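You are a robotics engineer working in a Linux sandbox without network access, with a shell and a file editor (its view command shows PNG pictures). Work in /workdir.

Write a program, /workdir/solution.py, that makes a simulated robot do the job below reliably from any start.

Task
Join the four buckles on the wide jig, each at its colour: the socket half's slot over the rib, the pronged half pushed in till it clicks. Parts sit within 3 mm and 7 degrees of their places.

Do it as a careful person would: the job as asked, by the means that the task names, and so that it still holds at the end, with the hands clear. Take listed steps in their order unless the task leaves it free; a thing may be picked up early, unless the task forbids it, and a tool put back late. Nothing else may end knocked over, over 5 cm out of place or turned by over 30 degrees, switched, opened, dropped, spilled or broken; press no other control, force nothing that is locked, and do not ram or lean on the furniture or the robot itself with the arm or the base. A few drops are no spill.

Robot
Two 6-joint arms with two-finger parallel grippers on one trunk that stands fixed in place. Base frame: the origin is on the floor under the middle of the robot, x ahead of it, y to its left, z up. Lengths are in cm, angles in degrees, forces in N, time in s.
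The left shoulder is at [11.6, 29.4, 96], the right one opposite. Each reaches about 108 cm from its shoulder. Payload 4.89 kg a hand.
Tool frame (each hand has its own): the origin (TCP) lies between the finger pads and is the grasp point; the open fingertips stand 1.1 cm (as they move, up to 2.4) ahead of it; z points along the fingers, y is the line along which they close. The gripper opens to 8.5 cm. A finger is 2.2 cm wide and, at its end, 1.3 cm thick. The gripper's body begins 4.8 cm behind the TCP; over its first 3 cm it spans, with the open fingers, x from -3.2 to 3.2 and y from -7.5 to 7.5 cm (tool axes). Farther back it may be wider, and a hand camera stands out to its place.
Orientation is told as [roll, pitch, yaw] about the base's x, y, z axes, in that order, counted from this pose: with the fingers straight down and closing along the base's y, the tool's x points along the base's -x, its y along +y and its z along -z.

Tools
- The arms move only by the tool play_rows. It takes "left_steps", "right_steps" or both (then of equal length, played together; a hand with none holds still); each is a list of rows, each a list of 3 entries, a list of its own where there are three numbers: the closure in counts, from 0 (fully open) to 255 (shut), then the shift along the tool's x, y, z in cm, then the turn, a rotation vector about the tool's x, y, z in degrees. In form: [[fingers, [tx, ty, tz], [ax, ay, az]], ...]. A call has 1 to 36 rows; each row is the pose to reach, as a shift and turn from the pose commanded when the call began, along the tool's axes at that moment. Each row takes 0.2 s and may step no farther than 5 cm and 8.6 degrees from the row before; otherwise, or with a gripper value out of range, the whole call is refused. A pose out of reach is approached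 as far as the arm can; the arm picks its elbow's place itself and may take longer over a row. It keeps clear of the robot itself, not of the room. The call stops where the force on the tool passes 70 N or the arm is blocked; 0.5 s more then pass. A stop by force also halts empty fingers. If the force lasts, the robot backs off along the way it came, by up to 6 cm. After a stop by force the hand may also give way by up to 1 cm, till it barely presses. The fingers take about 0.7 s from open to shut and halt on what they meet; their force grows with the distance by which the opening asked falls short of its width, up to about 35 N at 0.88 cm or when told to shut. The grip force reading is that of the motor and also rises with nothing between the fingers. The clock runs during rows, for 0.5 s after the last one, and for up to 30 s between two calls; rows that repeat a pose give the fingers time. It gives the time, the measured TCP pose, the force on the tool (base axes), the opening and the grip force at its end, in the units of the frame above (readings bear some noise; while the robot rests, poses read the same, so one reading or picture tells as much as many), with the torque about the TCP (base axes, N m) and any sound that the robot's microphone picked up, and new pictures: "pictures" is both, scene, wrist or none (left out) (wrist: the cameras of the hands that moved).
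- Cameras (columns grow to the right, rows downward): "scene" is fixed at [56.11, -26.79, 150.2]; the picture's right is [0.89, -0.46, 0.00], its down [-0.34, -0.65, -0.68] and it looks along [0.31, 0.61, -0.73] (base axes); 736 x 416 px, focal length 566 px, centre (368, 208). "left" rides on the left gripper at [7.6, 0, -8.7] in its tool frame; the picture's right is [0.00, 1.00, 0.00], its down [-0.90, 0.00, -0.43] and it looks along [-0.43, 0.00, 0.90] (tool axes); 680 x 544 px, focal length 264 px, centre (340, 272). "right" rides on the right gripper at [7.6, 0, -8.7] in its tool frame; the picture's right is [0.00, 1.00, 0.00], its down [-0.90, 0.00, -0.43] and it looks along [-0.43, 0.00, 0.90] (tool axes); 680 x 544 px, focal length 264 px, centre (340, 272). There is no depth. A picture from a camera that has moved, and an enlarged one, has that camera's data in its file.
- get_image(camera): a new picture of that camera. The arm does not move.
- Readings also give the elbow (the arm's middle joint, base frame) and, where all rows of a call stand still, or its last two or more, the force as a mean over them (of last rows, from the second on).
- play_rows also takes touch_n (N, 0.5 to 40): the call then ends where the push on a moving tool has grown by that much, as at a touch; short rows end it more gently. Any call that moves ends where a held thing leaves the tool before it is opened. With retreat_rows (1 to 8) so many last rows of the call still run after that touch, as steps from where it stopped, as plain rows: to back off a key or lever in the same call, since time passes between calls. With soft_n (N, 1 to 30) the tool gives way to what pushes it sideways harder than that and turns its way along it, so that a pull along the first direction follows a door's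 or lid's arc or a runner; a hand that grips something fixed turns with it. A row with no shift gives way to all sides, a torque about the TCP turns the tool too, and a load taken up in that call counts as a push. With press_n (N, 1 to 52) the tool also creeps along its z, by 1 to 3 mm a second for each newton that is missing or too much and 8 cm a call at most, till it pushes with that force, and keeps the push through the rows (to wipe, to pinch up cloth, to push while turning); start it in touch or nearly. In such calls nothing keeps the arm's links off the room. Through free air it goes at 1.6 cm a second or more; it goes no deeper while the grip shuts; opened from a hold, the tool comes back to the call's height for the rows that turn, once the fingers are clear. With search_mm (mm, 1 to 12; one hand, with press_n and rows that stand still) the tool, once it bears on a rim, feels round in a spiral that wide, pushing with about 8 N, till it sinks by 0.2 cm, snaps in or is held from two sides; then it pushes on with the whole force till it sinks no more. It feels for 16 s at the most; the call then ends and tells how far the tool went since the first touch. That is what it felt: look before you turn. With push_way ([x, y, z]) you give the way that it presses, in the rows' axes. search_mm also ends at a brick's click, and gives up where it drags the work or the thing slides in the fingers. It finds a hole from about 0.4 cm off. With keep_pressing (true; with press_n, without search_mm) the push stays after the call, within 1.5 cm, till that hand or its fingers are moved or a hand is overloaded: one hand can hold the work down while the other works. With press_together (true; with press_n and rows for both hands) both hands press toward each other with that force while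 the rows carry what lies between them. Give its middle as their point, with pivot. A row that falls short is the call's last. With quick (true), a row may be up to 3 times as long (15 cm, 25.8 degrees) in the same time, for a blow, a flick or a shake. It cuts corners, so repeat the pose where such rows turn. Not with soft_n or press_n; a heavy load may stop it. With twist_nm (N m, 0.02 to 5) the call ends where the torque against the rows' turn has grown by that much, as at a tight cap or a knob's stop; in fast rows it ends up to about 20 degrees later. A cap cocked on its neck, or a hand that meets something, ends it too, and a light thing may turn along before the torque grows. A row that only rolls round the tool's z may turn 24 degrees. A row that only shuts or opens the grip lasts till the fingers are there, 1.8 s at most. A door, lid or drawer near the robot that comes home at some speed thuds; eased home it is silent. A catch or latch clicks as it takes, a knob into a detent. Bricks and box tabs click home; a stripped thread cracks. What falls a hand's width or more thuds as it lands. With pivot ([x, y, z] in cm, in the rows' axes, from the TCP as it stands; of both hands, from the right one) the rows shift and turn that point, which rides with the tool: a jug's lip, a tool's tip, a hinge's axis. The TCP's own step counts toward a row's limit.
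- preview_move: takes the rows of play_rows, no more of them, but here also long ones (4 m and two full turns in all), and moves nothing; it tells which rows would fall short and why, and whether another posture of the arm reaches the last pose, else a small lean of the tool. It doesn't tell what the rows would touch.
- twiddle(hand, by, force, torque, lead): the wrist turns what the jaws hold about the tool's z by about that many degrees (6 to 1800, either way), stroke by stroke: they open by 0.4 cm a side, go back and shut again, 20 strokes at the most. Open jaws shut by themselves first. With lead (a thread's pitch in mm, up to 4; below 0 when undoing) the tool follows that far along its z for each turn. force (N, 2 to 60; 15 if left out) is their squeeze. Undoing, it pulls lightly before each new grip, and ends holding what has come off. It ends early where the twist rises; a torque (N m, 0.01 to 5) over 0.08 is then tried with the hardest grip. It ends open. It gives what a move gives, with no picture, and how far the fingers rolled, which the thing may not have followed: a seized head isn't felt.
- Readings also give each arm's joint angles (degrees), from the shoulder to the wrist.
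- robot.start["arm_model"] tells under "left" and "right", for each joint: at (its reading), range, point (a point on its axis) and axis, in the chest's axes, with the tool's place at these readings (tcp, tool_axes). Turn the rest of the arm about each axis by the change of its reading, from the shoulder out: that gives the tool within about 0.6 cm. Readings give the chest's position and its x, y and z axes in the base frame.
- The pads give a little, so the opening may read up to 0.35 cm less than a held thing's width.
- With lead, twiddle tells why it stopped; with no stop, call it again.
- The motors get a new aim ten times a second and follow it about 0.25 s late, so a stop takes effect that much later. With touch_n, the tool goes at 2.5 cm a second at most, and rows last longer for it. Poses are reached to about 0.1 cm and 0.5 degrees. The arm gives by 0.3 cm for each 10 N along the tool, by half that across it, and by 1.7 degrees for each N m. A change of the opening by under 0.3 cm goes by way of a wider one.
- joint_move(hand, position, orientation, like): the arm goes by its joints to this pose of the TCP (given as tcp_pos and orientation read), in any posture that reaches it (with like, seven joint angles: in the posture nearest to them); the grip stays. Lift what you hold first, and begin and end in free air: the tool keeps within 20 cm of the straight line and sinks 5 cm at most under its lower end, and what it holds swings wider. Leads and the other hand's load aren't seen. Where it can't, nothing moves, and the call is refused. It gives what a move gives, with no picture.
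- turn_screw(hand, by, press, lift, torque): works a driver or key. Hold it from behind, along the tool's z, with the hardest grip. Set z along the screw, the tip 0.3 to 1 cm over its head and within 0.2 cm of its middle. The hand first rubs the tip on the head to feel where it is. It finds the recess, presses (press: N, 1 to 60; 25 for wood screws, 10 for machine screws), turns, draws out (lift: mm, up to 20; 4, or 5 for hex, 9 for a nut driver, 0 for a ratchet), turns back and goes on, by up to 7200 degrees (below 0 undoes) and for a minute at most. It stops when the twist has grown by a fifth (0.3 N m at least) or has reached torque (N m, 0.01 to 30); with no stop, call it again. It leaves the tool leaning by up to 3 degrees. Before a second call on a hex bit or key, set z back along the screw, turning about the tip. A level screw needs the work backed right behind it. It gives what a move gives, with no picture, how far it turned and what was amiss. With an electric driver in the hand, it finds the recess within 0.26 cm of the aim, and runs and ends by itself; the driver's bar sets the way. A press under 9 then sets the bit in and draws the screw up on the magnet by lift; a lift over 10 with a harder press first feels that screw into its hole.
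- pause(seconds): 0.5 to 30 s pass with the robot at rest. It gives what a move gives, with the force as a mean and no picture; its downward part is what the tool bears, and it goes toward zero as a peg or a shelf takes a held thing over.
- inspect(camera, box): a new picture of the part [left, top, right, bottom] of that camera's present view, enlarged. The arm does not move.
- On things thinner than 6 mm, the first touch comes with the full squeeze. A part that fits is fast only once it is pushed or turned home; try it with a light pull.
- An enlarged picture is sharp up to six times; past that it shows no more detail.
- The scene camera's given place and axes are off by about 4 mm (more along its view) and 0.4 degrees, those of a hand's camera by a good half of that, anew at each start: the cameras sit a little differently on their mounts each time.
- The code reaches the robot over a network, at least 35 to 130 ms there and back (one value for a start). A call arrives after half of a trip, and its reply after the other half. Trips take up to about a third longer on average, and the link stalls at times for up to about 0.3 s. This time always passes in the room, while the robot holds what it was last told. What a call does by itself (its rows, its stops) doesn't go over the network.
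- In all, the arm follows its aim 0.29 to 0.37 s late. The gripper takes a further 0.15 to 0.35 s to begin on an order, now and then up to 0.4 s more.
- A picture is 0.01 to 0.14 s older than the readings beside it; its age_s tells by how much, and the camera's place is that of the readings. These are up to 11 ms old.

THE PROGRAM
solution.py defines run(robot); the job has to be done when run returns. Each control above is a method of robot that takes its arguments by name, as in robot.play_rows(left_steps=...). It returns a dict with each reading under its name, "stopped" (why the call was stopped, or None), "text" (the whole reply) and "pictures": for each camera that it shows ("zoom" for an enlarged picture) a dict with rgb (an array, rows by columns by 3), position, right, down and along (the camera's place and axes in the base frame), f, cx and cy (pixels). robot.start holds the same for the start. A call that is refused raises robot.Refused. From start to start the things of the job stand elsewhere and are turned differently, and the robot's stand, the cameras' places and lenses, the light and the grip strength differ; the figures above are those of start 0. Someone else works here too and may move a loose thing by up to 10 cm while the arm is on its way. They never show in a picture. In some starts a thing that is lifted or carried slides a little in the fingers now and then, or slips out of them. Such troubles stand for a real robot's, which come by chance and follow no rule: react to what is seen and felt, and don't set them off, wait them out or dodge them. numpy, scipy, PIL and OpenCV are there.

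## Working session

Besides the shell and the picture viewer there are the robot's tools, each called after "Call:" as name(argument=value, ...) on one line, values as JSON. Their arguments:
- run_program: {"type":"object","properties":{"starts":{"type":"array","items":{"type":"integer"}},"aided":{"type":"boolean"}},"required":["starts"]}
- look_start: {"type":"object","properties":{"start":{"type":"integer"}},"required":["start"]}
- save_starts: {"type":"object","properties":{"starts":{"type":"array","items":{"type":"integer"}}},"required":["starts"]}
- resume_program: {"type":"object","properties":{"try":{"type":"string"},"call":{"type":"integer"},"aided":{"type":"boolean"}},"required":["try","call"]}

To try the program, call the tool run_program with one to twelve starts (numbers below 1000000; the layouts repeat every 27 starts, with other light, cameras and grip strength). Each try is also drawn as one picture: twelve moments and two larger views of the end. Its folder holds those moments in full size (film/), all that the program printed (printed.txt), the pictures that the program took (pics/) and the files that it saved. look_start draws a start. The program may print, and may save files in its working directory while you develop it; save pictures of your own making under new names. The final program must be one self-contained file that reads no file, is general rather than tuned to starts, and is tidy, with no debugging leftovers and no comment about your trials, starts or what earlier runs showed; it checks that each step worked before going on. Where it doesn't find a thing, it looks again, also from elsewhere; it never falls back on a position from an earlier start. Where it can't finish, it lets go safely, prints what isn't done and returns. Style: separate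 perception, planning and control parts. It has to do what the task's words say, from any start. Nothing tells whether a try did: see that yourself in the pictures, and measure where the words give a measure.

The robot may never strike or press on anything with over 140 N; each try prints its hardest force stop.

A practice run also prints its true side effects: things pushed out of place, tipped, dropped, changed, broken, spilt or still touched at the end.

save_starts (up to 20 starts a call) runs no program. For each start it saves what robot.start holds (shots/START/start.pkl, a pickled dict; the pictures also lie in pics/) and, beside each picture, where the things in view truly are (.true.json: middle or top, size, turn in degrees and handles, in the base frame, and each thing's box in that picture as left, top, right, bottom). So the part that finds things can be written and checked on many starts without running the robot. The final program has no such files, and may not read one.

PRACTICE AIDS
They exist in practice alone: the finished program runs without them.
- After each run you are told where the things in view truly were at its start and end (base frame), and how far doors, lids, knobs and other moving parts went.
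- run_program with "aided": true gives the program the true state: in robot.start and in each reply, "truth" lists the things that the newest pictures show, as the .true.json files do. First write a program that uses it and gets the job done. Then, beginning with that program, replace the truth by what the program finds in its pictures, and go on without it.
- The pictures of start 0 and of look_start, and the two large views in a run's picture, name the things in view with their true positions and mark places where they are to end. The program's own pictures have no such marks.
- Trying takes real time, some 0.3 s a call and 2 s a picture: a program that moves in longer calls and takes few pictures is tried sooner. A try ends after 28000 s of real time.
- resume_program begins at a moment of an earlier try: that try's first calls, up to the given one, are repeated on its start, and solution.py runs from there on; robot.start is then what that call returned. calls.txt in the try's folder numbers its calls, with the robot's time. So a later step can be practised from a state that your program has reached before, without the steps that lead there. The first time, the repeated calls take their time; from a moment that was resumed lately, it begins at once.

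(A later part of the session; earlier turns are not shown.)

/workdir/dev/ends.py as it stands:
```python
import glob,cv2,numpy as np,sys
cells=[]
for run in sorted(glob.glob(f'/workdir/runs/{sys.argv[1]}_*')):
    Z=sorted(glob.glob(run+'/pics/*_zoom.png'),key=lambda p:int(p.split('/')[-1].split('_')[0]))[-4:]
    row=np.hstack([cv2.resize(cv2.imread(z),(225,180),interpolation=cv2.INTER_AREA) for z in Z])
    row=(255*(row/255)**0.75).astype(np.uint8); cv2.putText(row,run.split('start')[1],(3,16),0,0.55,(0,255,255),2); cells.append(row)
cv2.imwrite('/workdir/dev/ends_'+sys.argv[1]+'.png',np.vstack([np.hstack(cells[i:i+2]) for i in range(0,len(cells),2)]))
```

View /workdir/runs/030_start70044/film.png

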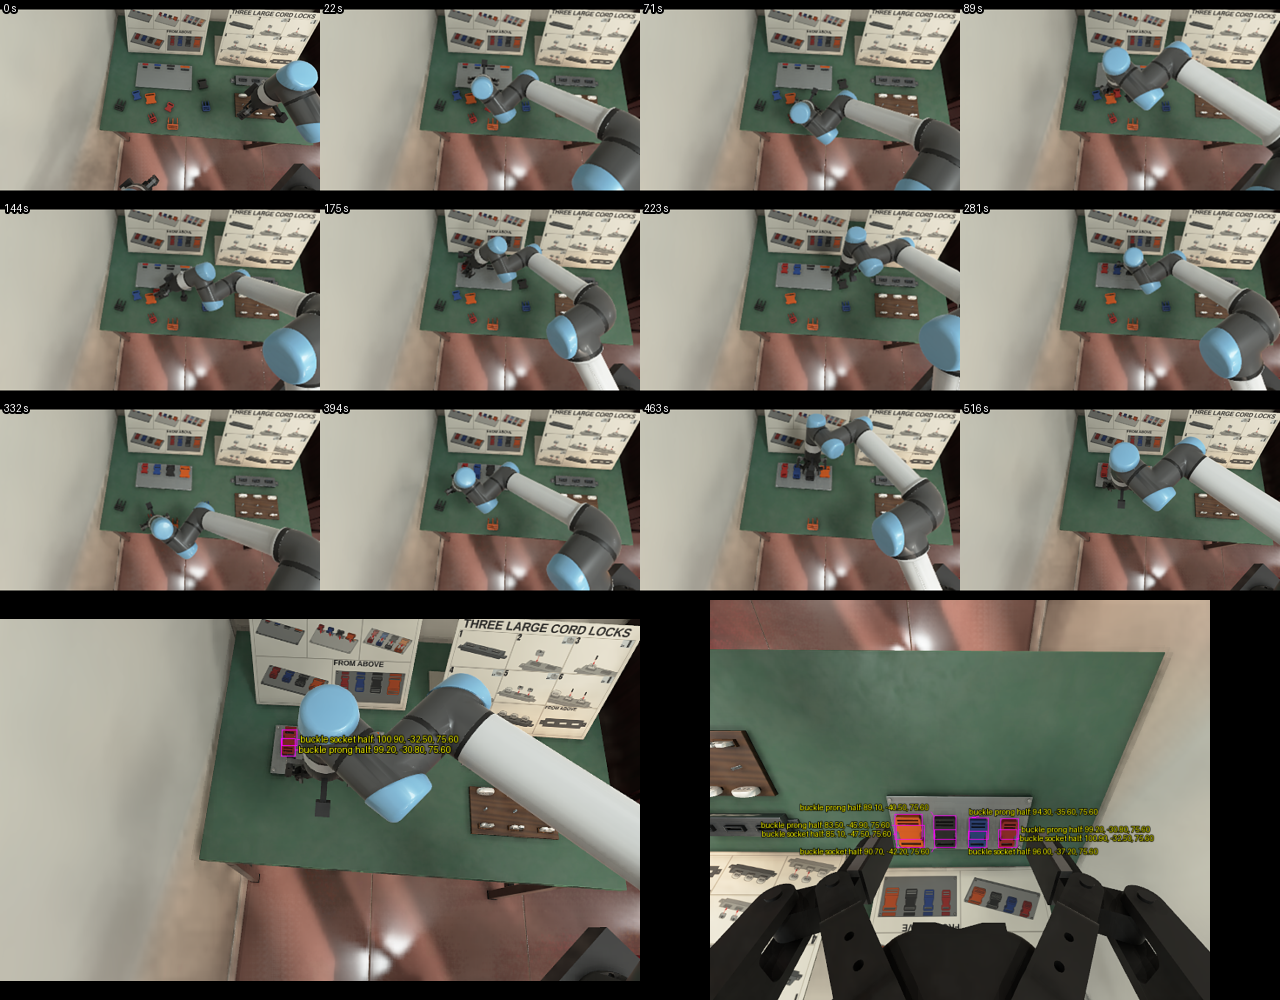

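Call:
run_program(starts=[810004,810005,810006,823519,847302,866113,880927,902746,931580,955391,970208,991037])

```text
start 810004: the program ran to its end; ended at 492 s after 239 calls; force stops 0; side effects: none; picture: runs/031_start810004/film.png
truly, at the start (base frame, cm): buckle socket half middle [80.2, -31.1, 74.6], turned -119.0 degrees; buckle socket half middle [91.9, -19.2, 74.6], turned -142.0 degrees; buckle socket half middle [70.1, -46.0, 74.6], turned -156.0 degrees; buckle socket half middle [83.3, -23.5, 74.6], turned -132.0 degrees; buckle prong half middle [76.7, -19.9, 74.6], turned -140.0 degrees; buckle prong half middle [61.0, -34.9, 74.6], turned -167.0 degrees; buckle prong half middle [98.1, -10.2, 74.6], turned -165.0 degrees; buckle prong half middle [71.3, -26.6, 74.6], turned -114.0 degrees; large lock shell middle [55.6, -60.9, 76.4], turned -135.0 degrees; large lock plunger middle [49.3, -54.5, 76.1], turned -135.0 degrees; large lock shell middle [50.3, -66.2, 76.4], turned -135.0 degrees; large lock plunger middle [44.0, -59.8, 76.1], turned -135.0 degrees; lock parts board middle [47.1, -62.9, 75.6], turned -135.0 degrees; large lock shell middle [45.0, -71.5, 76.4], turned -135.0 degrees; large lock plunger middle [38.7, -65.1, 76.1], turned -135.0 degrees; large lock spring middle [41.8, -68.2, 75.7], turned -135.0 degrees
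truly, at the end (base frame, cm): buckle socket half middle [100.9, -32.5, 75.6], turned -135.0 degrees; buckle socket half middle [96.0, -37.2, 75.6], turned -135.0 degrees; buckle socket half middle [90.7, -42.1, 75.6], turned -135.0 degrees; buckle socket half middle [85.1, -47.6, 75.6], turned -135.0 degrees; buckle prong half middle [99.2, -30.8, 75.6], turned -135.0 degrees; buckle prong half middle [94.3, -35.6, 75.6], turned -135.0 degrees; buckle prong half middle [89.1, -40.5, 75.6], turned -135.0 degrees; buckle prong half middle [83.4, -45.9, 75.6], turned -135.0 degrees; leaflet middle [106.3, -53.6, 87.3], turned -135.0 degrees
black socket half: it is not between the fingers
orange socket half: the arm was stopped: stopped in row 8 (right hand): the held thing left the tool; the commanded pose is now the measured one
All four buckles are joined.

start 810005: the program ran to its end; ended at 377 s after 194 calls; force stops 0; side effects: none; picture: runs/031_start810005/film.png
truly, at the start (base frame, cm): buckle socket half middle [74.7, -31.7, 74.6], turned -109.0 degrees; buckle socket half middle [93.0, -14.4, 74.6], turned -132.0 degrees; buckle socket half middle [68.4, -43.7, 74.6], turned -164.0 degrees; buckle socket half middle [85.2, -23.1, 74.6], turned -123.0 degrees; buckle prong half middle [76.5, -17.2, 74.6], turned -150.0 degrees; buckle prong half middle [62.0, -38.5, 74.6], turned -127.0 degrees; buckle prong half middle [81.7, -12.0, 74.6], turned -119.0 degrees; buckle prong half middle [71.7, -22.9, 74.6], turned -135.0 degrees; large lock shell middle [55.6, -60.9, 76.4], turned -135.0 degrees; large lock plunger middle [49.3, -54.5, 76.1], turned -135.0 degrees; large lock shell middle [50.3, -66.2, 76.4],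 turned -135.0 degrees; large lock spring middle [47.1, -62.9, 75.7], turned -135.0 degrees; large lock plunger middle [44.0, -59.8, 76.1], turned -135.0 degrees; lock parts board middle [47.1, -62.9, 75.6], turned -135.0 degrees; large lock shell middle [45.0, -71.5, 76.4], turned -135.0 degrees; large lock spring middle [41.8, -68.2, 75.7], turned -135.0 degrees
truly, at the end (base frame, cm): buckle socket half middle [100.8, -32.5, 75.6], turned -135.0 degrees; buckle socket half middle [96.0, -37.2, 75.6], turned -135.0 degrees; buckle socket half middle [90.6, -42.2, 75.6], turned -135.0 degrees; buckle socket half middle [85.1, -47.5, 75.6], turned -135.0 degrees; buckle prong half middle [99.2, -30.9, 75.6], turned -135.0 degrees; buckle prong half middle [94.3, -35.6, 75.6], turned -135.0 degrees; buckle prong half middle [89.0, -40.6, 75.6], turned -135.0 degrees; buckle prong half middle [83.5, -45.9, 75.6], turned -135.0 degrees; leaflet middle [107.4, -51.9, 87.3], turned -134.0 degrees
red socket half: it is no longer where it was seen
orange pronged half: it is not seen in its place
All four buckles are joined.

start 810006: the program ran to its end; ended at 342 s after 185 calls; force stops 0; side effects: none; picture: runs/031_start810006/film.png
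truly, at the start (base frame, cm): buckle socket half middle [76.2, -28.5, 74.6], turned -158.0 degrees; buckle socket half middle [92.2, -19.9, 74.6], turned -114.0 degrees; buckle socket half middle [74.2, -50.6, 74.6], turned -120.0 degrees; buckle socket half middle [86.1, -24.2, 74.6], turned -123.0 degrees; buckle prong half middle [77.7, -18.2, 74.6], turned -107.0 degrees; buckle prong half middle [64.4, -43.2, 74.6], turned -128.0 degrees; buckle prong half middle [93.7, -10.2, 74.6], turned -150.0 degrees; buckle prong half middle [68.7, -24.2, 74.6], turned -134.0 degrees; large lock plunger middle [49.3, -54.5, 76.1], turned -135.0 degrees; large lock plunger middle [44.0, -59.8, 76.1], turned -135.0 degrees; large lock spring middle [47.1, -62.9, 75.7], turned -135.0 degrees; large lock shell middle [55.6, -60.9, 76.4], turned -135.0 degrees; lock parts board middle [47.1, -62.9, 75.6], turned -135.0 degrees; large lock shell middle [50.3, -66.2, 76.4], turned -135.0 degrees; large lock plunger middle [38.7, -65.1, 76.1], turned -135.0 degrees; large lock spring middle [41.8, -68.2, 75.7], turned -135.0 degrees
truly, at the end (base frame, cm): buckle socket half middle [100.8, -32.6, 75.6], turned -135.0 degrees; buckle socket half middle [95.9, -37.2, 75.6], turned -135.0 degrees; buckle socket half middle [90.7, -42.2, 75.6], turned -135.0 degrees; buckle socket half middle [85.1, -47.5, 75.6], turned -135.0 degrees; buckle prong half middle [99.1, -30.9, 75.6], turned -135.0 degrees; buckle prong half middle [94.3, -35.6, 75.6], turned -135.0 degrees; buckle prong half middle [89.1, -40.6, 75.6], turned -135.0 degrees; buckle prong half middle [83.5, -45.9, 75.6], turned -135.0 degrees
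black pronged half: the arm was stopped: stopped in row 13 (right hand): the held thing left the tool; the commanded pose is now the measured one
All four buckles are joined.

start 823519: the program ran to its end; ended at 375 s after 190 calls; force stops 0; side effects: none; picture: runs/031_start823519/film.png
truly, at the start (base frame, cm): buckle socket half middle [77.4, 22.5, 74.6], turned -96.0 degrees; buckle socket half middle [80.5, 48.0, 74.6], turned -72.0 degrees; buckle socket half middle [80.9, 6.6, 74.6], turned -123.0 degrees; buckle socket half middle [77.1, 34.5, 74.6], turned -83.0 degrees; buckle prong half middle [68.6, 32.0, 74.6], turned -81.0 degrees; buckle prong half middle [80.1, 15.8, 74.6], turned -111.0 degrees; buckle prong half middle [67.9, 39.7, 74.6], turned -62.0 degrees; buckle prong half middle [67.8, 24.7, 74.6], turned -103.0 degrees; large lock plunger middle [73.4, -13.7, 76.1], turned -90.0 degrees; large lock plunger middle [73.4, -21.2, 76.1], turned -90.0 degrees; large lock spring middle [77.8, -13.7, 75.7], turned -90.0 degrees; large lock shell middle [82.4, -13.7, 76.4], turned -90.0 degrees; large lock plunger middle [73.4, -28.7, 76.1], turned -90.0 degrees; lock parts board middle [77.8, -21.2, 75.6], turned -90.0 degrees; large lock shell middle [82.4, -21.2, 76.4], turned -90.0 degrees
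truly, at the end (base frame, cm): buckle socket half middle [94.3, 38.3, 75.6], turned -90.0 degrees; buckle socket half middle [94.2, 31.4, 75.6], turned -90.0 degrees; buckle socket half middle [94.0, 24.2, 75.6], turned -90.0 degrees; buckle socket half middle [93.8, 16.5, 75.6], turned -90.0 degrees; buckle prong half middle [92.0, 38.3, 75.6], turned -90.0 degrees; buckle prong half middle [91.9, 31.4, 75.6], turned -90.0 degrees; buckle prong half middle [91.7, 24.2, 75.6], turned -90.0 degrees; buckle prong half middle [91.5, 16.5, 75.6], turned -90.0 degrees; large lock plunger middle [73.4, -13.7, 76.1], turned -90.0 degrees; large lock plunger middle [73.4, -21.2, 76.1], turned -90.0 degrees; large lock plunger middle [73.4, -28.7, 76.1], turned -90.0 degrees; lock parts board middle [77.8, -21.2, 75.6], turned -90.0 degrees; leaflet middle [114.3, 29.7, 87.3], turned -100.0 degrees
red socket half: it is no longer where it was seen
red socket half: the arm was stopped: stopped in row 6 (left hand): the held thing left the tool; the commanded pose is now the measured one
All four buckles are joined.

start 847302: the program ran to its end; ended at 373 s after 198 calls; force stops 0; side effects: none; picture: runs/031_start847302/film.png
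truly, at the start (base frame, cm): buckle socket half middle [66.7, -45.2, 74.6], turned -143.0 degrees; buckle socket half middle [83.7, -23.2, 74.6], turned -119.0 degrees; buckle socket half middle [60.5, -50.1, 74.6], turned -97.0 degrees; buckle socket half middle [78.0, -36.4, 74.6], turned -133.0 degrees; buckle prong half middle [74.2, -23.2, 74.6], turned -112.0 degrees; buckle prong half middle [55.0, -37.7, 74.6], turned -140.0 degrees; buckle prong half middle [93.0, -20.0, 74.6], turned -124.0 degrees; buckle prong half middle [64.7, -31.7, 74.6], turned -158.0 degrees; large lock plunger middle [42.2, -61.6, 76.1], turned -135.0 degrees; large lock spring middle [45.3, -64.7, 75.7], turned -135.0 degrees; large lock shell middle [48.6, -68.0, 76.4], turned -135.0 degrees; large lock plunger middle [36.9, -66.9, 76.1], turned -135.0 degrees; large lock spring middle [40.0, -70.0, 75.7], turned -135.0 degrees; lock parts board middle [40.0, -70.0, 75.6], turned -135.0 degrees; large lock shell middle [43.3, -73.3, 76.4], turned -135.0 degrees; large lock plunger middle [31.6, -72.2, 76.1], turned -135.0 degrees
truly, at the end (base frame, cm): buckle socket half middle [93.8, -39.6, 75.6], turned -135.0 degrees; buckle socket half middle [88.8, -44.3, 75.6], turned -135.0 degrees; buckle socket half middle [83.6, -49.3, 75.6], turned -135.0 degrees; buckle socket half middle [78.0, -54.6, 75.6], turned -135.0 degrees; buckle prong half middle [92.1, -37.9, 75.6], turned -135.0 degrees; buckle prong half middle [87.2, -42.7, 75.6], turned -135.0 degrees; buckle prong half middle [82.0, -47.7, 75.6], turned -135.0 degrees; buckle prong half middle [76.4, -53.0, 75.6], turned -135.0 degrees; leaflet middle [98.6, -59.7, 87.3], turned -135.0 degrees
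black socket half: it is no longer where it was seen
All four buckles are joined.

start 866113: the program ran to its end; ended at 324 s after 176 calls; force stops 0; side effects: none; picture: runs/031_start866113/film.png
truly, at the start (base frame, cm): buckle socket half middle [81.6, -33.3, 74.6], turned -142.0 degrees; buckle socket half middle [102.3, -17.0, 74.6], turned -108.0 degrees; buckle socket half middle [71.2, -43.1, 74.6], turned -171.0 degrees; buckle socket half middle [83.5, -25.1, 74.6], turned -131.0 degrees; buckle prong half middle [82.5, -14.6, 74.6], turned -146.0 degrees; buckle prong half middle [60.9, -41.3, 74.6], turned -131.0 degrees; buckle prong half middle [88.0, -10.1, 74.6], turned -115.0 degrees; buckle prong half middle [71.6, -22.2, 74.6], turned -144.0 degrees; large lock plunger middle [49.3, -54.5, 76.1], turned -135.0 degrees; large lock plunger middle [44.0, -59.8, 76.1], turned -135.0 degrees; large lock shell middle [55.6, -60.9, 76.4], turned -135.0 degrees; large lock spring middle [47.1, -62.9, 75.7], turned -135.0 degrees; lock parts board middle [47.1, -62.9, 75.6], turned -135.0 degrees; large lock shell middle [50.3, -66.2, 76.4], turned -135.0 degrees; large lock plunger middle [38.7, -65.1, 76.1], turned -135.0 degrees; large lock spring middle [41.8, -68.2, 75.7], turned -135.0 degrees
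truly, at the end (base frame, cm): buckle socket half middle [100.8, -32.5, 75.6], turned -135.0 degrees; buckle socket half middle [95.9, -37.3, 75.6], turned -135.0 degrees; buckle socket half middle [90.7, -42.2, 75.6], turned -135.0 degrees; buckle socket half middle [85.1, -47.5, 75.6], turned -135.0 degrees; buckle prong half middle [99.2, -30.9, 75.6], turned -135.0 degrees; buckle prong half middle [94.3, -35.6, 75.6], turned -135.0 degrees; buckle prong half middle [89.1, -40.6, 75.6], turned -135.0 degrees; buckle prong half middle [83.4, -45.9, 75.6], turned -135.0 degrees; leaflet middle [107.8, -50.1, 87.3], turned -128.0 degrees
All four buckles are joined.

start 880927: the program ran to its end; ended at 355 s after 196 calls; force stops 0; side effects: none; picture: runs/031_start880927/film.png
truly, at the start (base frame, cm): buckle socket half middle [68.4, -38.2, 74.6], turned -131.0 degrees; buckle socket half middle [95.5, -28.8, 74.6], turned -100.0 degrees; buckle socket half middle [68.7, -57.1, 74.6], turned -119.0 degrees; buckle socket half middle [76.4, -31.2, 74.6], turned -119.0 degrees; buckle prong half middle [69.9, -25.9, 74.6], turned -169.0 degrees; buckle prong half middle [61.7, -48.5, 74.6], turned -136.0 degrees; buckle prong half middle [93.3, -19.7, 74.6], turned -143.0 degrees; buckle prong half middle [62.5, -31.6, 74.6], turned -147.0 degrees; large lock plunger middle [42.2, -61.6, 76.1], turned -135.0 degrees; large lock plunger middle [36.9, -66.9, 76.1], turned -135.0 degrees; large lock shell middle [48.6, -68.0, 76.4], turned -135.0 degrees; lock parts board middle [40.0, -70.0, 75.6], turned -135.0 degrees; large lock shell middle [43.3, -73.3, 76.4], turned -135.0 degrees; large lock plunger middle [31.6,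 -72.2, 76.1], turned -135.0 degrees; large lock spring middle [34.7, -75.3, 75.7], turned -135.0 degrees; large lock shell middle [38.0, -78.6, 76.4], turned -135.0 degrees
truly, at the end (base frame, cm): buckle socket half middle [93.8, -39.5, 75.6], turned -135.0 degrees; buckle socket half middle [88.9, -44.3, 75.6], turned -135.0 degrees; buckle socket half middle [83.7, -49.2, 75.6], turned -135.0 degrees; buckle socket half middle [78.0, -54.7, 75.6], turned -135.0 degrees; buckle prong half middle [92.2, -37.9, 75.6], turned -135.0 degrees; buckle prong half middle [87.3, -42.6, 75.6], turned -135.0 degrees; buckle prong half middle [82.0, -47.6, 75.6], turned -135.0 degrees; buckle prong half middle [76.3, -53.0, 75.6], turned -135.0 degrees; leaflet middle [101.5, -56.5, 87.3], turned -144.0 degrees
All four buckles are joined.

start 902746: the program ran to its end; ended at 380 s after 190 calls; force stops 0; side effects: none; picture: runs/031_start902746/film.png
truly, at the start (base frame, cm): buckle socket half middle [78.2, -34.2, 74.6], turned -121.0 degrees; buckle socket half middle [101.5, -20.5, 74.6], turned -151.0 degrees; buckle socket half middle [72.7, -48.5, 74.6], turned -164.0 degrees; buckle socket half middle [87.1, -26.8, 74.6], turned -136.0 degrees; buckle prong half middle [78.8, -22.3, 74.6], turned -161.0 degrees; buckle prong half middle [61.5, -33.7, 74.6], turned -170.0 degrees; buckle prong half middle [89.5, -8.1, 74.6], turned -155.0 degrees; buckle prong half middle [67.6, -24.9, 74.6], turned -135.0 degrees; large lock plunger middle [49.3, -54.5, 76.1], turned -135.0 degrees; large lock spring middle [52.4, -57.6, 75.7], turned -135.0 degrees; large lock shell middle [55.6, -60.9, 76.4], turned -135.0 degrees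; large lock plunger middle [44.0, -59.8, 76.1], turned -135.0 degrees; large lock spring middle [47.1, -62.9, 75.7], turned -135.0 degrees; lock parts board middle [47.1, -62.9, 75.6], turned -135.0 degrees; large lock shell middle [50.3, -66.2, 76.4], turned -135.0 degrees; large lock plunger middle [38.7, -65.1, 76.1], turned -135.0 degrees
truly, at the end (base frame, cm): buckle socket half middle [100.9, -32.5, 75.6], turned -135.0 degrees; buckle socket half middle [95.9, -37.3, 75.6], turned -135.0 degrees; buckle socket half middle [90.7, -42.1, 75.6], turned -135.0 degrees; buckle socket half middle [85.1, -47.5, 75.6], turned -135.0 degrees; buckle prong half middle [99.2, -30.8, 75.6], turned -135.0 degrees; buckle prong half middle [94.2, -35.7, 75.6], turned -135.0 degrees; buckle prong half middle [89.1, -40.5, 75.6], turned -135.0 degrees; buckle prong half middle [83.5, -45.9, 75.6], turned -135.0 degrees
All four buckles are joined.

start 931580: the program ran to its end; ended at 391 s after 216 calls; force stops 0; side effects: none; picture: runs/031_start931580/film.png
truly, at the start (base frame, cm): buckle socket half middle [72.7, -36.5, 74.6], turned -112.0 degrees; buckle socket half middle [96.9, -14.7, 74.6], turned -127.0 degrees; buckle socket half middle [74.1, -48.8, 74.6], turned -126.0 degrees; buckle socket half middle [83.7, -27.3, 74.6], turned -116.0 degrees; buckle prong half middle [90.3, -21.4, 74.6], turned -128.0 degrees; buckle prong half middle [61.0, -40.8, 74.6], turned -177.0 degrees; buckle prong half middle [90.5, -8.5, 74.6], turned -151.0 degrees; buckle prong half middle [72.5, -26.3, 74.6], turned -129.0 degrees; large lock shell middle [55.6, -60.9, 76.4], turned -135.0 degrees; large lock plunger middle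 [49.3, -54.5, 76.1], turned -135.0 degrees; large lock shell middle [50.3, -66.2, 76.4], turned -135.0 degrees; large lock plunger middle [44.0, -59.8, 76.1], turned -135.0 degrees; large lock spring middle [47.1, -62.9, 75.7], turned -135.0 degrees; lock parts board middle [47.1, -62.9, 75.6], turned -135.0 degrees; large lock shell middle [45.0, -71.5, 76.4], turned -135.0 degrees; large lock plunger middle [38.7, -65.1, 76.1], turned -135.0 degrees
truly, at the end (base frame, cm): buckle socket half middle [100.8, -32.5, 75.6], turned -135.0 degrees; buckle socket half middle [95.9, -37.2, 75.6], turned -135.0 degrees; buckle socket half middle [90.6, -42.2, 75.6], turned -135.0 degrees; buckle socket half middle [85.0, -47.6, 75.6], turned -135.0 degrees; buckle prong half middle [99.2, -30.9, 75.6], turned -135.0 degrees; buckle prong half middle [94.3, -35.6, 75.6], turned -135.0 degrees; buckle prong half middle [89.0, -40.6, 75.6], turned -135.0 degrees; buckle prong half middle [83.4, -46.0, 75.6], turned -135.0 degrees; leaflet middle [109.3, -49.4, 87.3], turned -125.0 degrees
orange socket half: it is not between the fingers
red pronged half: it is no longer where it was seen
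All four buckles are joined.

start 955391: the program ran to its end; ended at 339 s after 176 calls; force stops 0; side effects: none; picture: runs/031_start955391/film.png
truly, at the start (base frame, cm): buckle socket half middle [77.8, -31.6, 74.6], turned -118.0 degrees; buckle socket half middle [94.7, -15.5, 74.6], turned -153.0 degrees; buckle socket half middle [71.2, -37.8, 74.6], turned -140.0 degrees; buckle socket half middle [87.7, -25.9, 74.6], turned -157.0 degrees; buckle prong half middle [78.8, -21.7, 74.6], turned -107.0 degrees; buckle prong half middle [62.1, -43.2, 74.6], turned -153.0 degrees; buckle prong half middle [88.7, -8.2, 74.6], turned -123.0 degrees; buckle prong half middle [71.3, -24.8, 74.6], turned -132.0 degrees; large lock plunger middle [49.3, -54.5, 76.1], turned -135.0 degrees; large lock spring middle [52.4, -57.6, 75.7], turned -135.0 degrees; large lock plunger middle [44.0, -59.8, 76.1], turned -135.0 degrees; large lock shell middle [55.6, -60.9, 76.4], turned -135.0 degrees; large lock spring middle [47.1, -62.9, 75.7], turned -135.0 degrees; lock parts board middle [47.1, -62.9, 75.6], turned -135.0 degrees; large lock shell middle [50.3, -66.2, 76.4], turned -135.0 degrees; large lock plunger middle [38.7, -65.1, 76.1], turned -135.0 degrees
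truly, at the end (base frame, cm): buckle socket half middle [100.8, -32.5, 75.6], turned -134.0 degrees; buckle socket half middle [96.0, -37.2, 75.6], turned -135.0 degrees; buckle socket half middle [90.7, -42.2, 75.6], turned -135.0 degrees; buckle socket half middle [85.0, -47.6, 75.6], turned -135.0 degrees; buckle prong half middle [99.1, -30.9, 75.6], turned -134.0 degrees; buckle prong half middle [94.3, -35.6, 75.6], turned -135.0 degrees; buckle prong half middle [89.1, -40.5, 75.6], turned -135.0 degrees; buckle prong half middle [83.4, -46.0, 75.6], turned -135.0 degrees; leaflet middle [106.1, -54.1, 87.3], turned -129.0 degrees
All four buckles are joined.

start 970208: the program ran to its end; ended at 362 s after 190 calls; force stops 0; side effects: none; picture: runs/031_start970208/film.png
truly, at the start (base frame, cm): buckle socket half middle [77.6, -30.9, 74.6], turned -123.0 degrees; buckle socket half middle [105.9, -21.7, 74.6], turned -109.0 degrees; buckle socket half middle [74.8, -39.4, 74.6], turned -159.0 degrees; buckle socket half middle [85.5, -28.8, 74.6], turned -144.0 degrees; buckle prong half middle [81.8, -12.8, 74.6], turned -107.0 degrees; buckle prong half middle [61.3, -41.8, 74.6], turned -112.0 degrees; buckle prong half middle [93.2, -9.8, 74.6], turned -118.0 degrees; buckle prong half middle [72.8, -22.7, 74.6], turned -124.0 degrees; large lock plunger middle [49.3, -54.5, 76.1], turned -135.0 degrees; large lock shell middle [55.6, -60.9, 76.4], turned -135.0 degrees; large lock plunger middle [44.0, -59.8, 76.1], turned -135.0 degrees; large lock spring middle [47.1, -62.9, 75.7], turned -135.0 degrees; large lock shell middle [50.3, -66.2, 76.4], turned -135.0 degrees; lock parts board middle [47.1, -62.9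, 75.6], turned -135.0 degrees; large lock plunger middle [38.7, -65.1, 76.1], turned -135.0 degrees; large lock spring middle [41.8, -68.2, 75.7], turned -135.0 degrees
truly, at the end (base frame, cm): buckle socket half middle [100.8, -32.5, 75.6], turned -135.0 degrees; buckle socket half middle [96.0, -37.2, 75.6], turned -135.0 degrees; buckle socket half middle [90.7, -42.1, 75.6], turned -135.0 degrees; buckle socket half middle [85.1, -47.6, 75.6], turned -135.0 degrees; buckle prong half middle [99.2, -30.9, 75.6], turned -135.0 degrees; buckle prong half middle [94.3, -35.6, 75.6], turned -135.0 degrees; buckle prong half middle [89.1, -40.5, 75.6], turned -135.0 degrees; buckle prong half middle [83.4, -45.9, 75.6], turned -135.0 degrees; leaflet middle [108.0, -46.9, 87.3], turned -127.0 degrees
All four buckles are joined.

start 991037: the program ran to its end; ended at 358 s after 188 calls; force stops 0; side effects: none; picture: runs/031_start991037/film.png
truly, at the start (base frame, cm): buckle socket half middle [76.9, -32.9, 74.6], turned -129.0 degrees; buckle socket half middle [96.7, -25.0, 74.6], turned -121.0 degrees; buckle socket half middle [72.0, -56.6, 74.6], turned -103.0 degrees; buckle socket half middle [82.9, -27.5, 74.6], turned -135.0 degrees; buckle prong half middle [78.6, -21.5, 74.6], turned -128.0 degrees; buckle prong half middle [59.5, -36.2, 74.6], turned -174.0 degrees; buckle prong half middle [92.4, -13.9, 74.6], turned -106.0 degrees; buckle prong half middle [69.9, -27.9, 74.6], turned -167.0 degrees; large lock plunger middle [45.7, -58.1, 76.1], turned -135.0 degrees; large lock shell middle [52.1, -64.4, 76.4], turned -135.0 degrees; large lock plunger middle [40.4, -63.4, 76.1], turned -135.0 degrees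; large lock shell middle [46.8, -69.7, 76.4], turned -135.0 degrees; lock parts board middle [43.6, -66.5, 75.6], turned -135.0 degrees; large lock plunger middle [35.1, -68.7, 76.1], turned -135.0 degrees; large lock spring middle [38.3, -71.8, 75.7], turned -135.0 degrees; large lock shell middle [41.5, -75.0, 76.4], turned -135.0 degrees
truly, at the end (base frame, cm): buckle socket half middle [97.3, -36.0, 75.6], turned -135.0 degrees; buckle socket half middle [92.4, -40.7, 75.6], turned -135.0 degrees; buckle socket half middle [87.1, -45.8, 75.6], turned -135.0 degrees; buckle socket half middle [81.5, -51.1, 75.6], turned -135.0 degrees; buckle prong half middle [95.7, -34.4, 75.6], turned -135.0 degrees; buckle prong half middle [90.8, -39.1, 75.6], turned -135.0 degrees; buckle prong half middle [85.5, -44.1, 75.6], turned -135.0 degrees; buckle prong half middle [79.9, -49.5, 75.6], turned -135.0 degrees; leaflet middle [99.5, -56.4, 87.3], turned -141.0 degrees
All four buckles are joined.
```

```bash
cd /workdir; python3 dev/ends.py 031; python3 - <<'E'
import glob,cv2,numpy as np
Z=sorted(glob.glob('runs/031_start810005/pics/*_zoom.png'),key=lambda p:int(p.split('/')[-1].split('_')[0]))[-12:]
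C=[]
for z in Z:
    im=cv2.resize(cv2.imread(z),(340,272),interpolation=cv2.INTER_AREA); im=(255*(im/255)**0.8).astype(np.uint8)
    cv2.putText(im,z.split('/')[-1][:3],(3,18),0,0.6,(0,255,255),2); C.append(im)
cv2.imwrite('dev/t38.png',np.vstack([np.hstack(C[i:i+4]) for i in (0,4,8)]))
E
tail -32 runs/031_start810005/calls.txt | tr '\n' ';'
```

```text
163 329.3 s play_rows;164 330.5 s play_rows;165 331.7 s play_rows;166 332.9 s play_rows;167 334.6 s play_rows;168 336.0 s play_rows;169 338.6 s play_rows;170 338.7 s inspect;171 340.6 s play_rows;172 341.8 s play_rows;173 343.0 s play_rows;174 344.2 s play_rows;175 346.4 s play_rows;176 350.6 s play_rows;177 353.3 s play_rows;178 354.9 s play_rows;179 356.7 s play_rows;180 359.3 s play_rows;181 360.7 s play_rows;182 360.8 s inspect;183 363.3 s play_rows;184 365.1 s play_rows;185 365.2 s inspect;186 366.2 s inspect;187 367.1 s inspect;188 368.4 s inspect;189 370.7 s play_rows;190 370.8 s inspect;191 371.6 s inspect;192 372.5 s inspect;193 373.7 s inspect;194 377.2 s play_rows;
```

View /workdir/dev/ends_031.png

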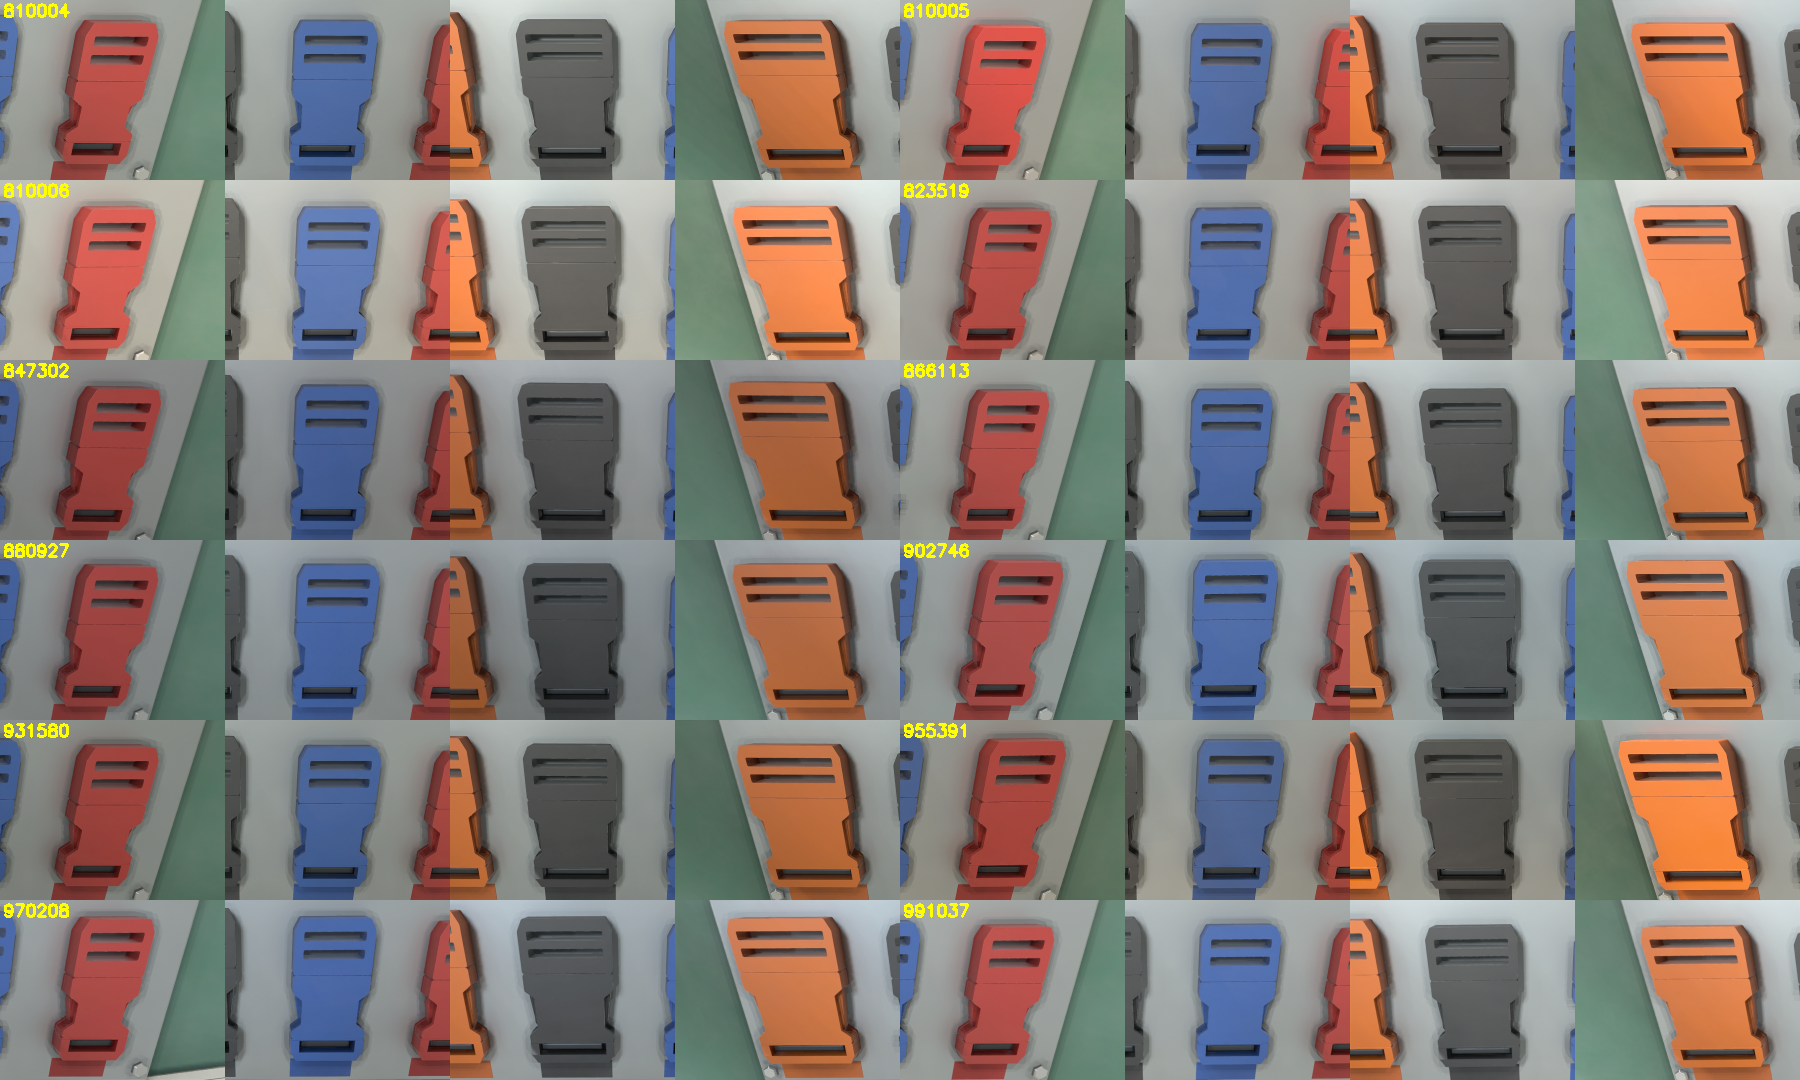

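View /workdir/dev/t38.png

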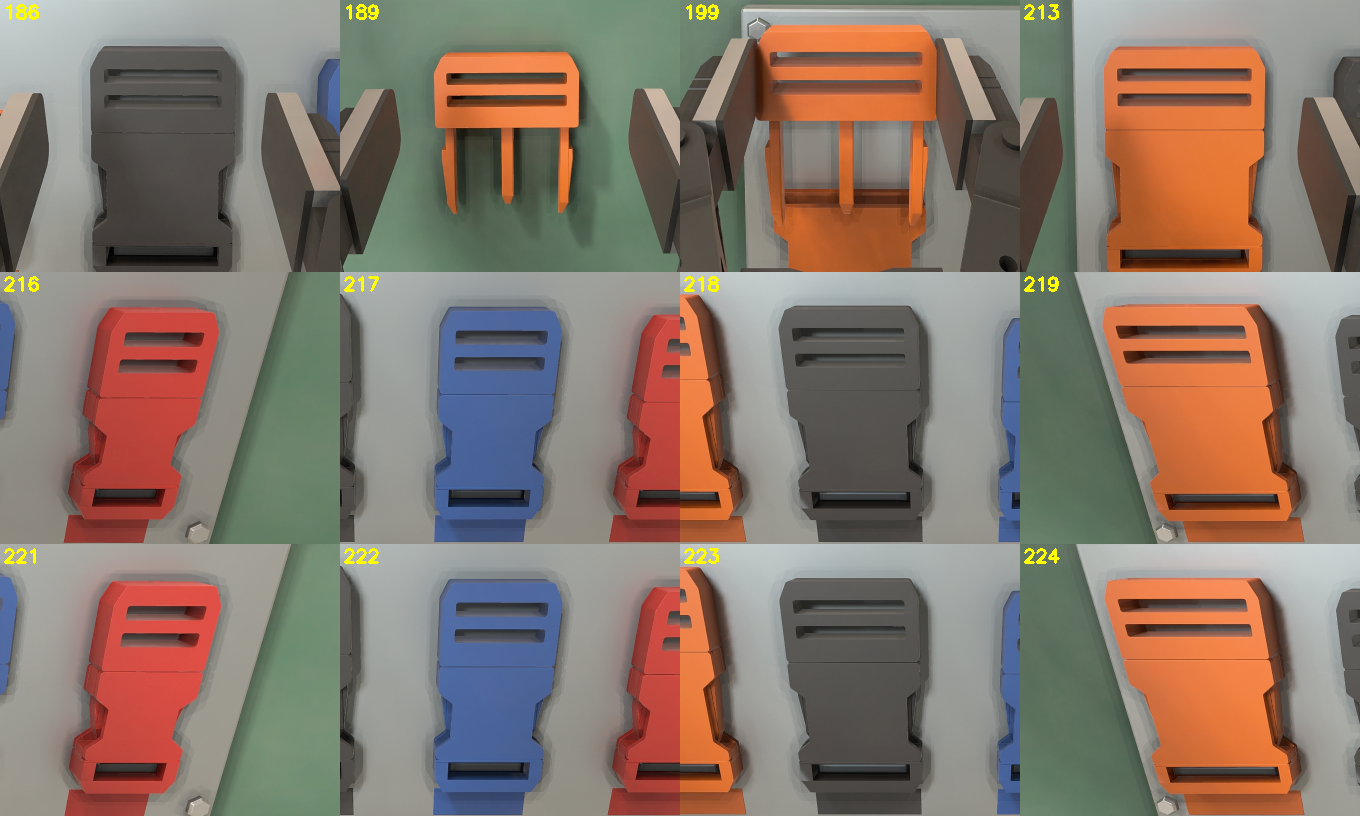

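```bash
cd /workdir; md5sum solution.py; md5sum runs/03[01]_*/solution.py | cut -d' ' -f1 | sort | uniq -c
P='runs/03[01]_*/printed.txt'
echo joined $(grep -l "All four" $P | wc -l)
echo lost $(cat $P | grep -cE "not between|left the tool") in $(grep -lE "not between|left the tool" $P | wc -l)
echo notwhere $(cat $P | grep -c "no longer where") in $(grep -l "no longer where" $P | wc -l)
cat $P | grep -vE "not between|left the tool|no longer where|All four"
grep -nE "open\(|pickle|truth|import |print\(|\b(trial|debug|TODO)\b" solution.py; grep -nE "^\s*#" solution.py | grep -v "====" ; wc -l solution.py
```

```text
15b21a00b96302c9b4e7e26fcbaa1eef  solution.py
     24 15b21a00b96302c9b4e7e26fcbaa1eef
joined 24
lost 12 in 8
notwhere 7 in 7
orange pronged half: it is not seen in its place
7:from collections import namedtuple
8:from functools import lru_cache
9:from itertools import combinations, product
11:import cv2
12:import numpy as np
13:from scipy.ndimage import gaussian_filter1d
14:from scipy.spatial.transform import Rotation
1460:                print(f"{half.name}: {trouble}")
1492:        print(f"Stopping: {trouble}")
1496:    print("Not fitted: " + ", ".join(missing) if missing else "All four buckles are joined.")
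17:# Geometry
80:# The things of the job and the gripper
82:# The jig's frame lies on the table under the line of ribs; x points from the plate's front
83:# to the colour marks.  A half's frame lies on its underside, x the way it is pushed in: at
84:# the slot's middle for a socket, at the shoulder that meets the socket for a pronged half.
99:# An edge point's wall is the height of the outer face below it, or minus that of the one above.
253:# Perception
322:# ---- colours -------------------------------------------------------------------------
337:    # An overexposed spot keeps only a part of its tint.
372:# ---- fitting known edges -------------------------------------------------------------
493:# ---- the jig and the table -----------------------------------------------------------
597:# ---- the buckle halves ---------------------------------------------------------------
766:# Planning
793:# ---- the arm and the room round it ---------------------------------------------------
853:        # The instruction card may rise right behind the jig, leaning back.
858:            # A wall may rise from a side of the table unless the arm itself comes from there.
887:# ---- room for the fingers ------------------------------------------------------------
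920:# ---- grasps --------------------------------------------------------------------------
1057:# Control
1174:    # ---- getting about ---------------------------------------------------------------
1203:    # ---- finding things --------------------------------------------------------------
1267:    # ---- handling --------------------------------------------------------------------
1446:    # ---- the whole job ---------------------------------------------------------------
1496 solution.py
```

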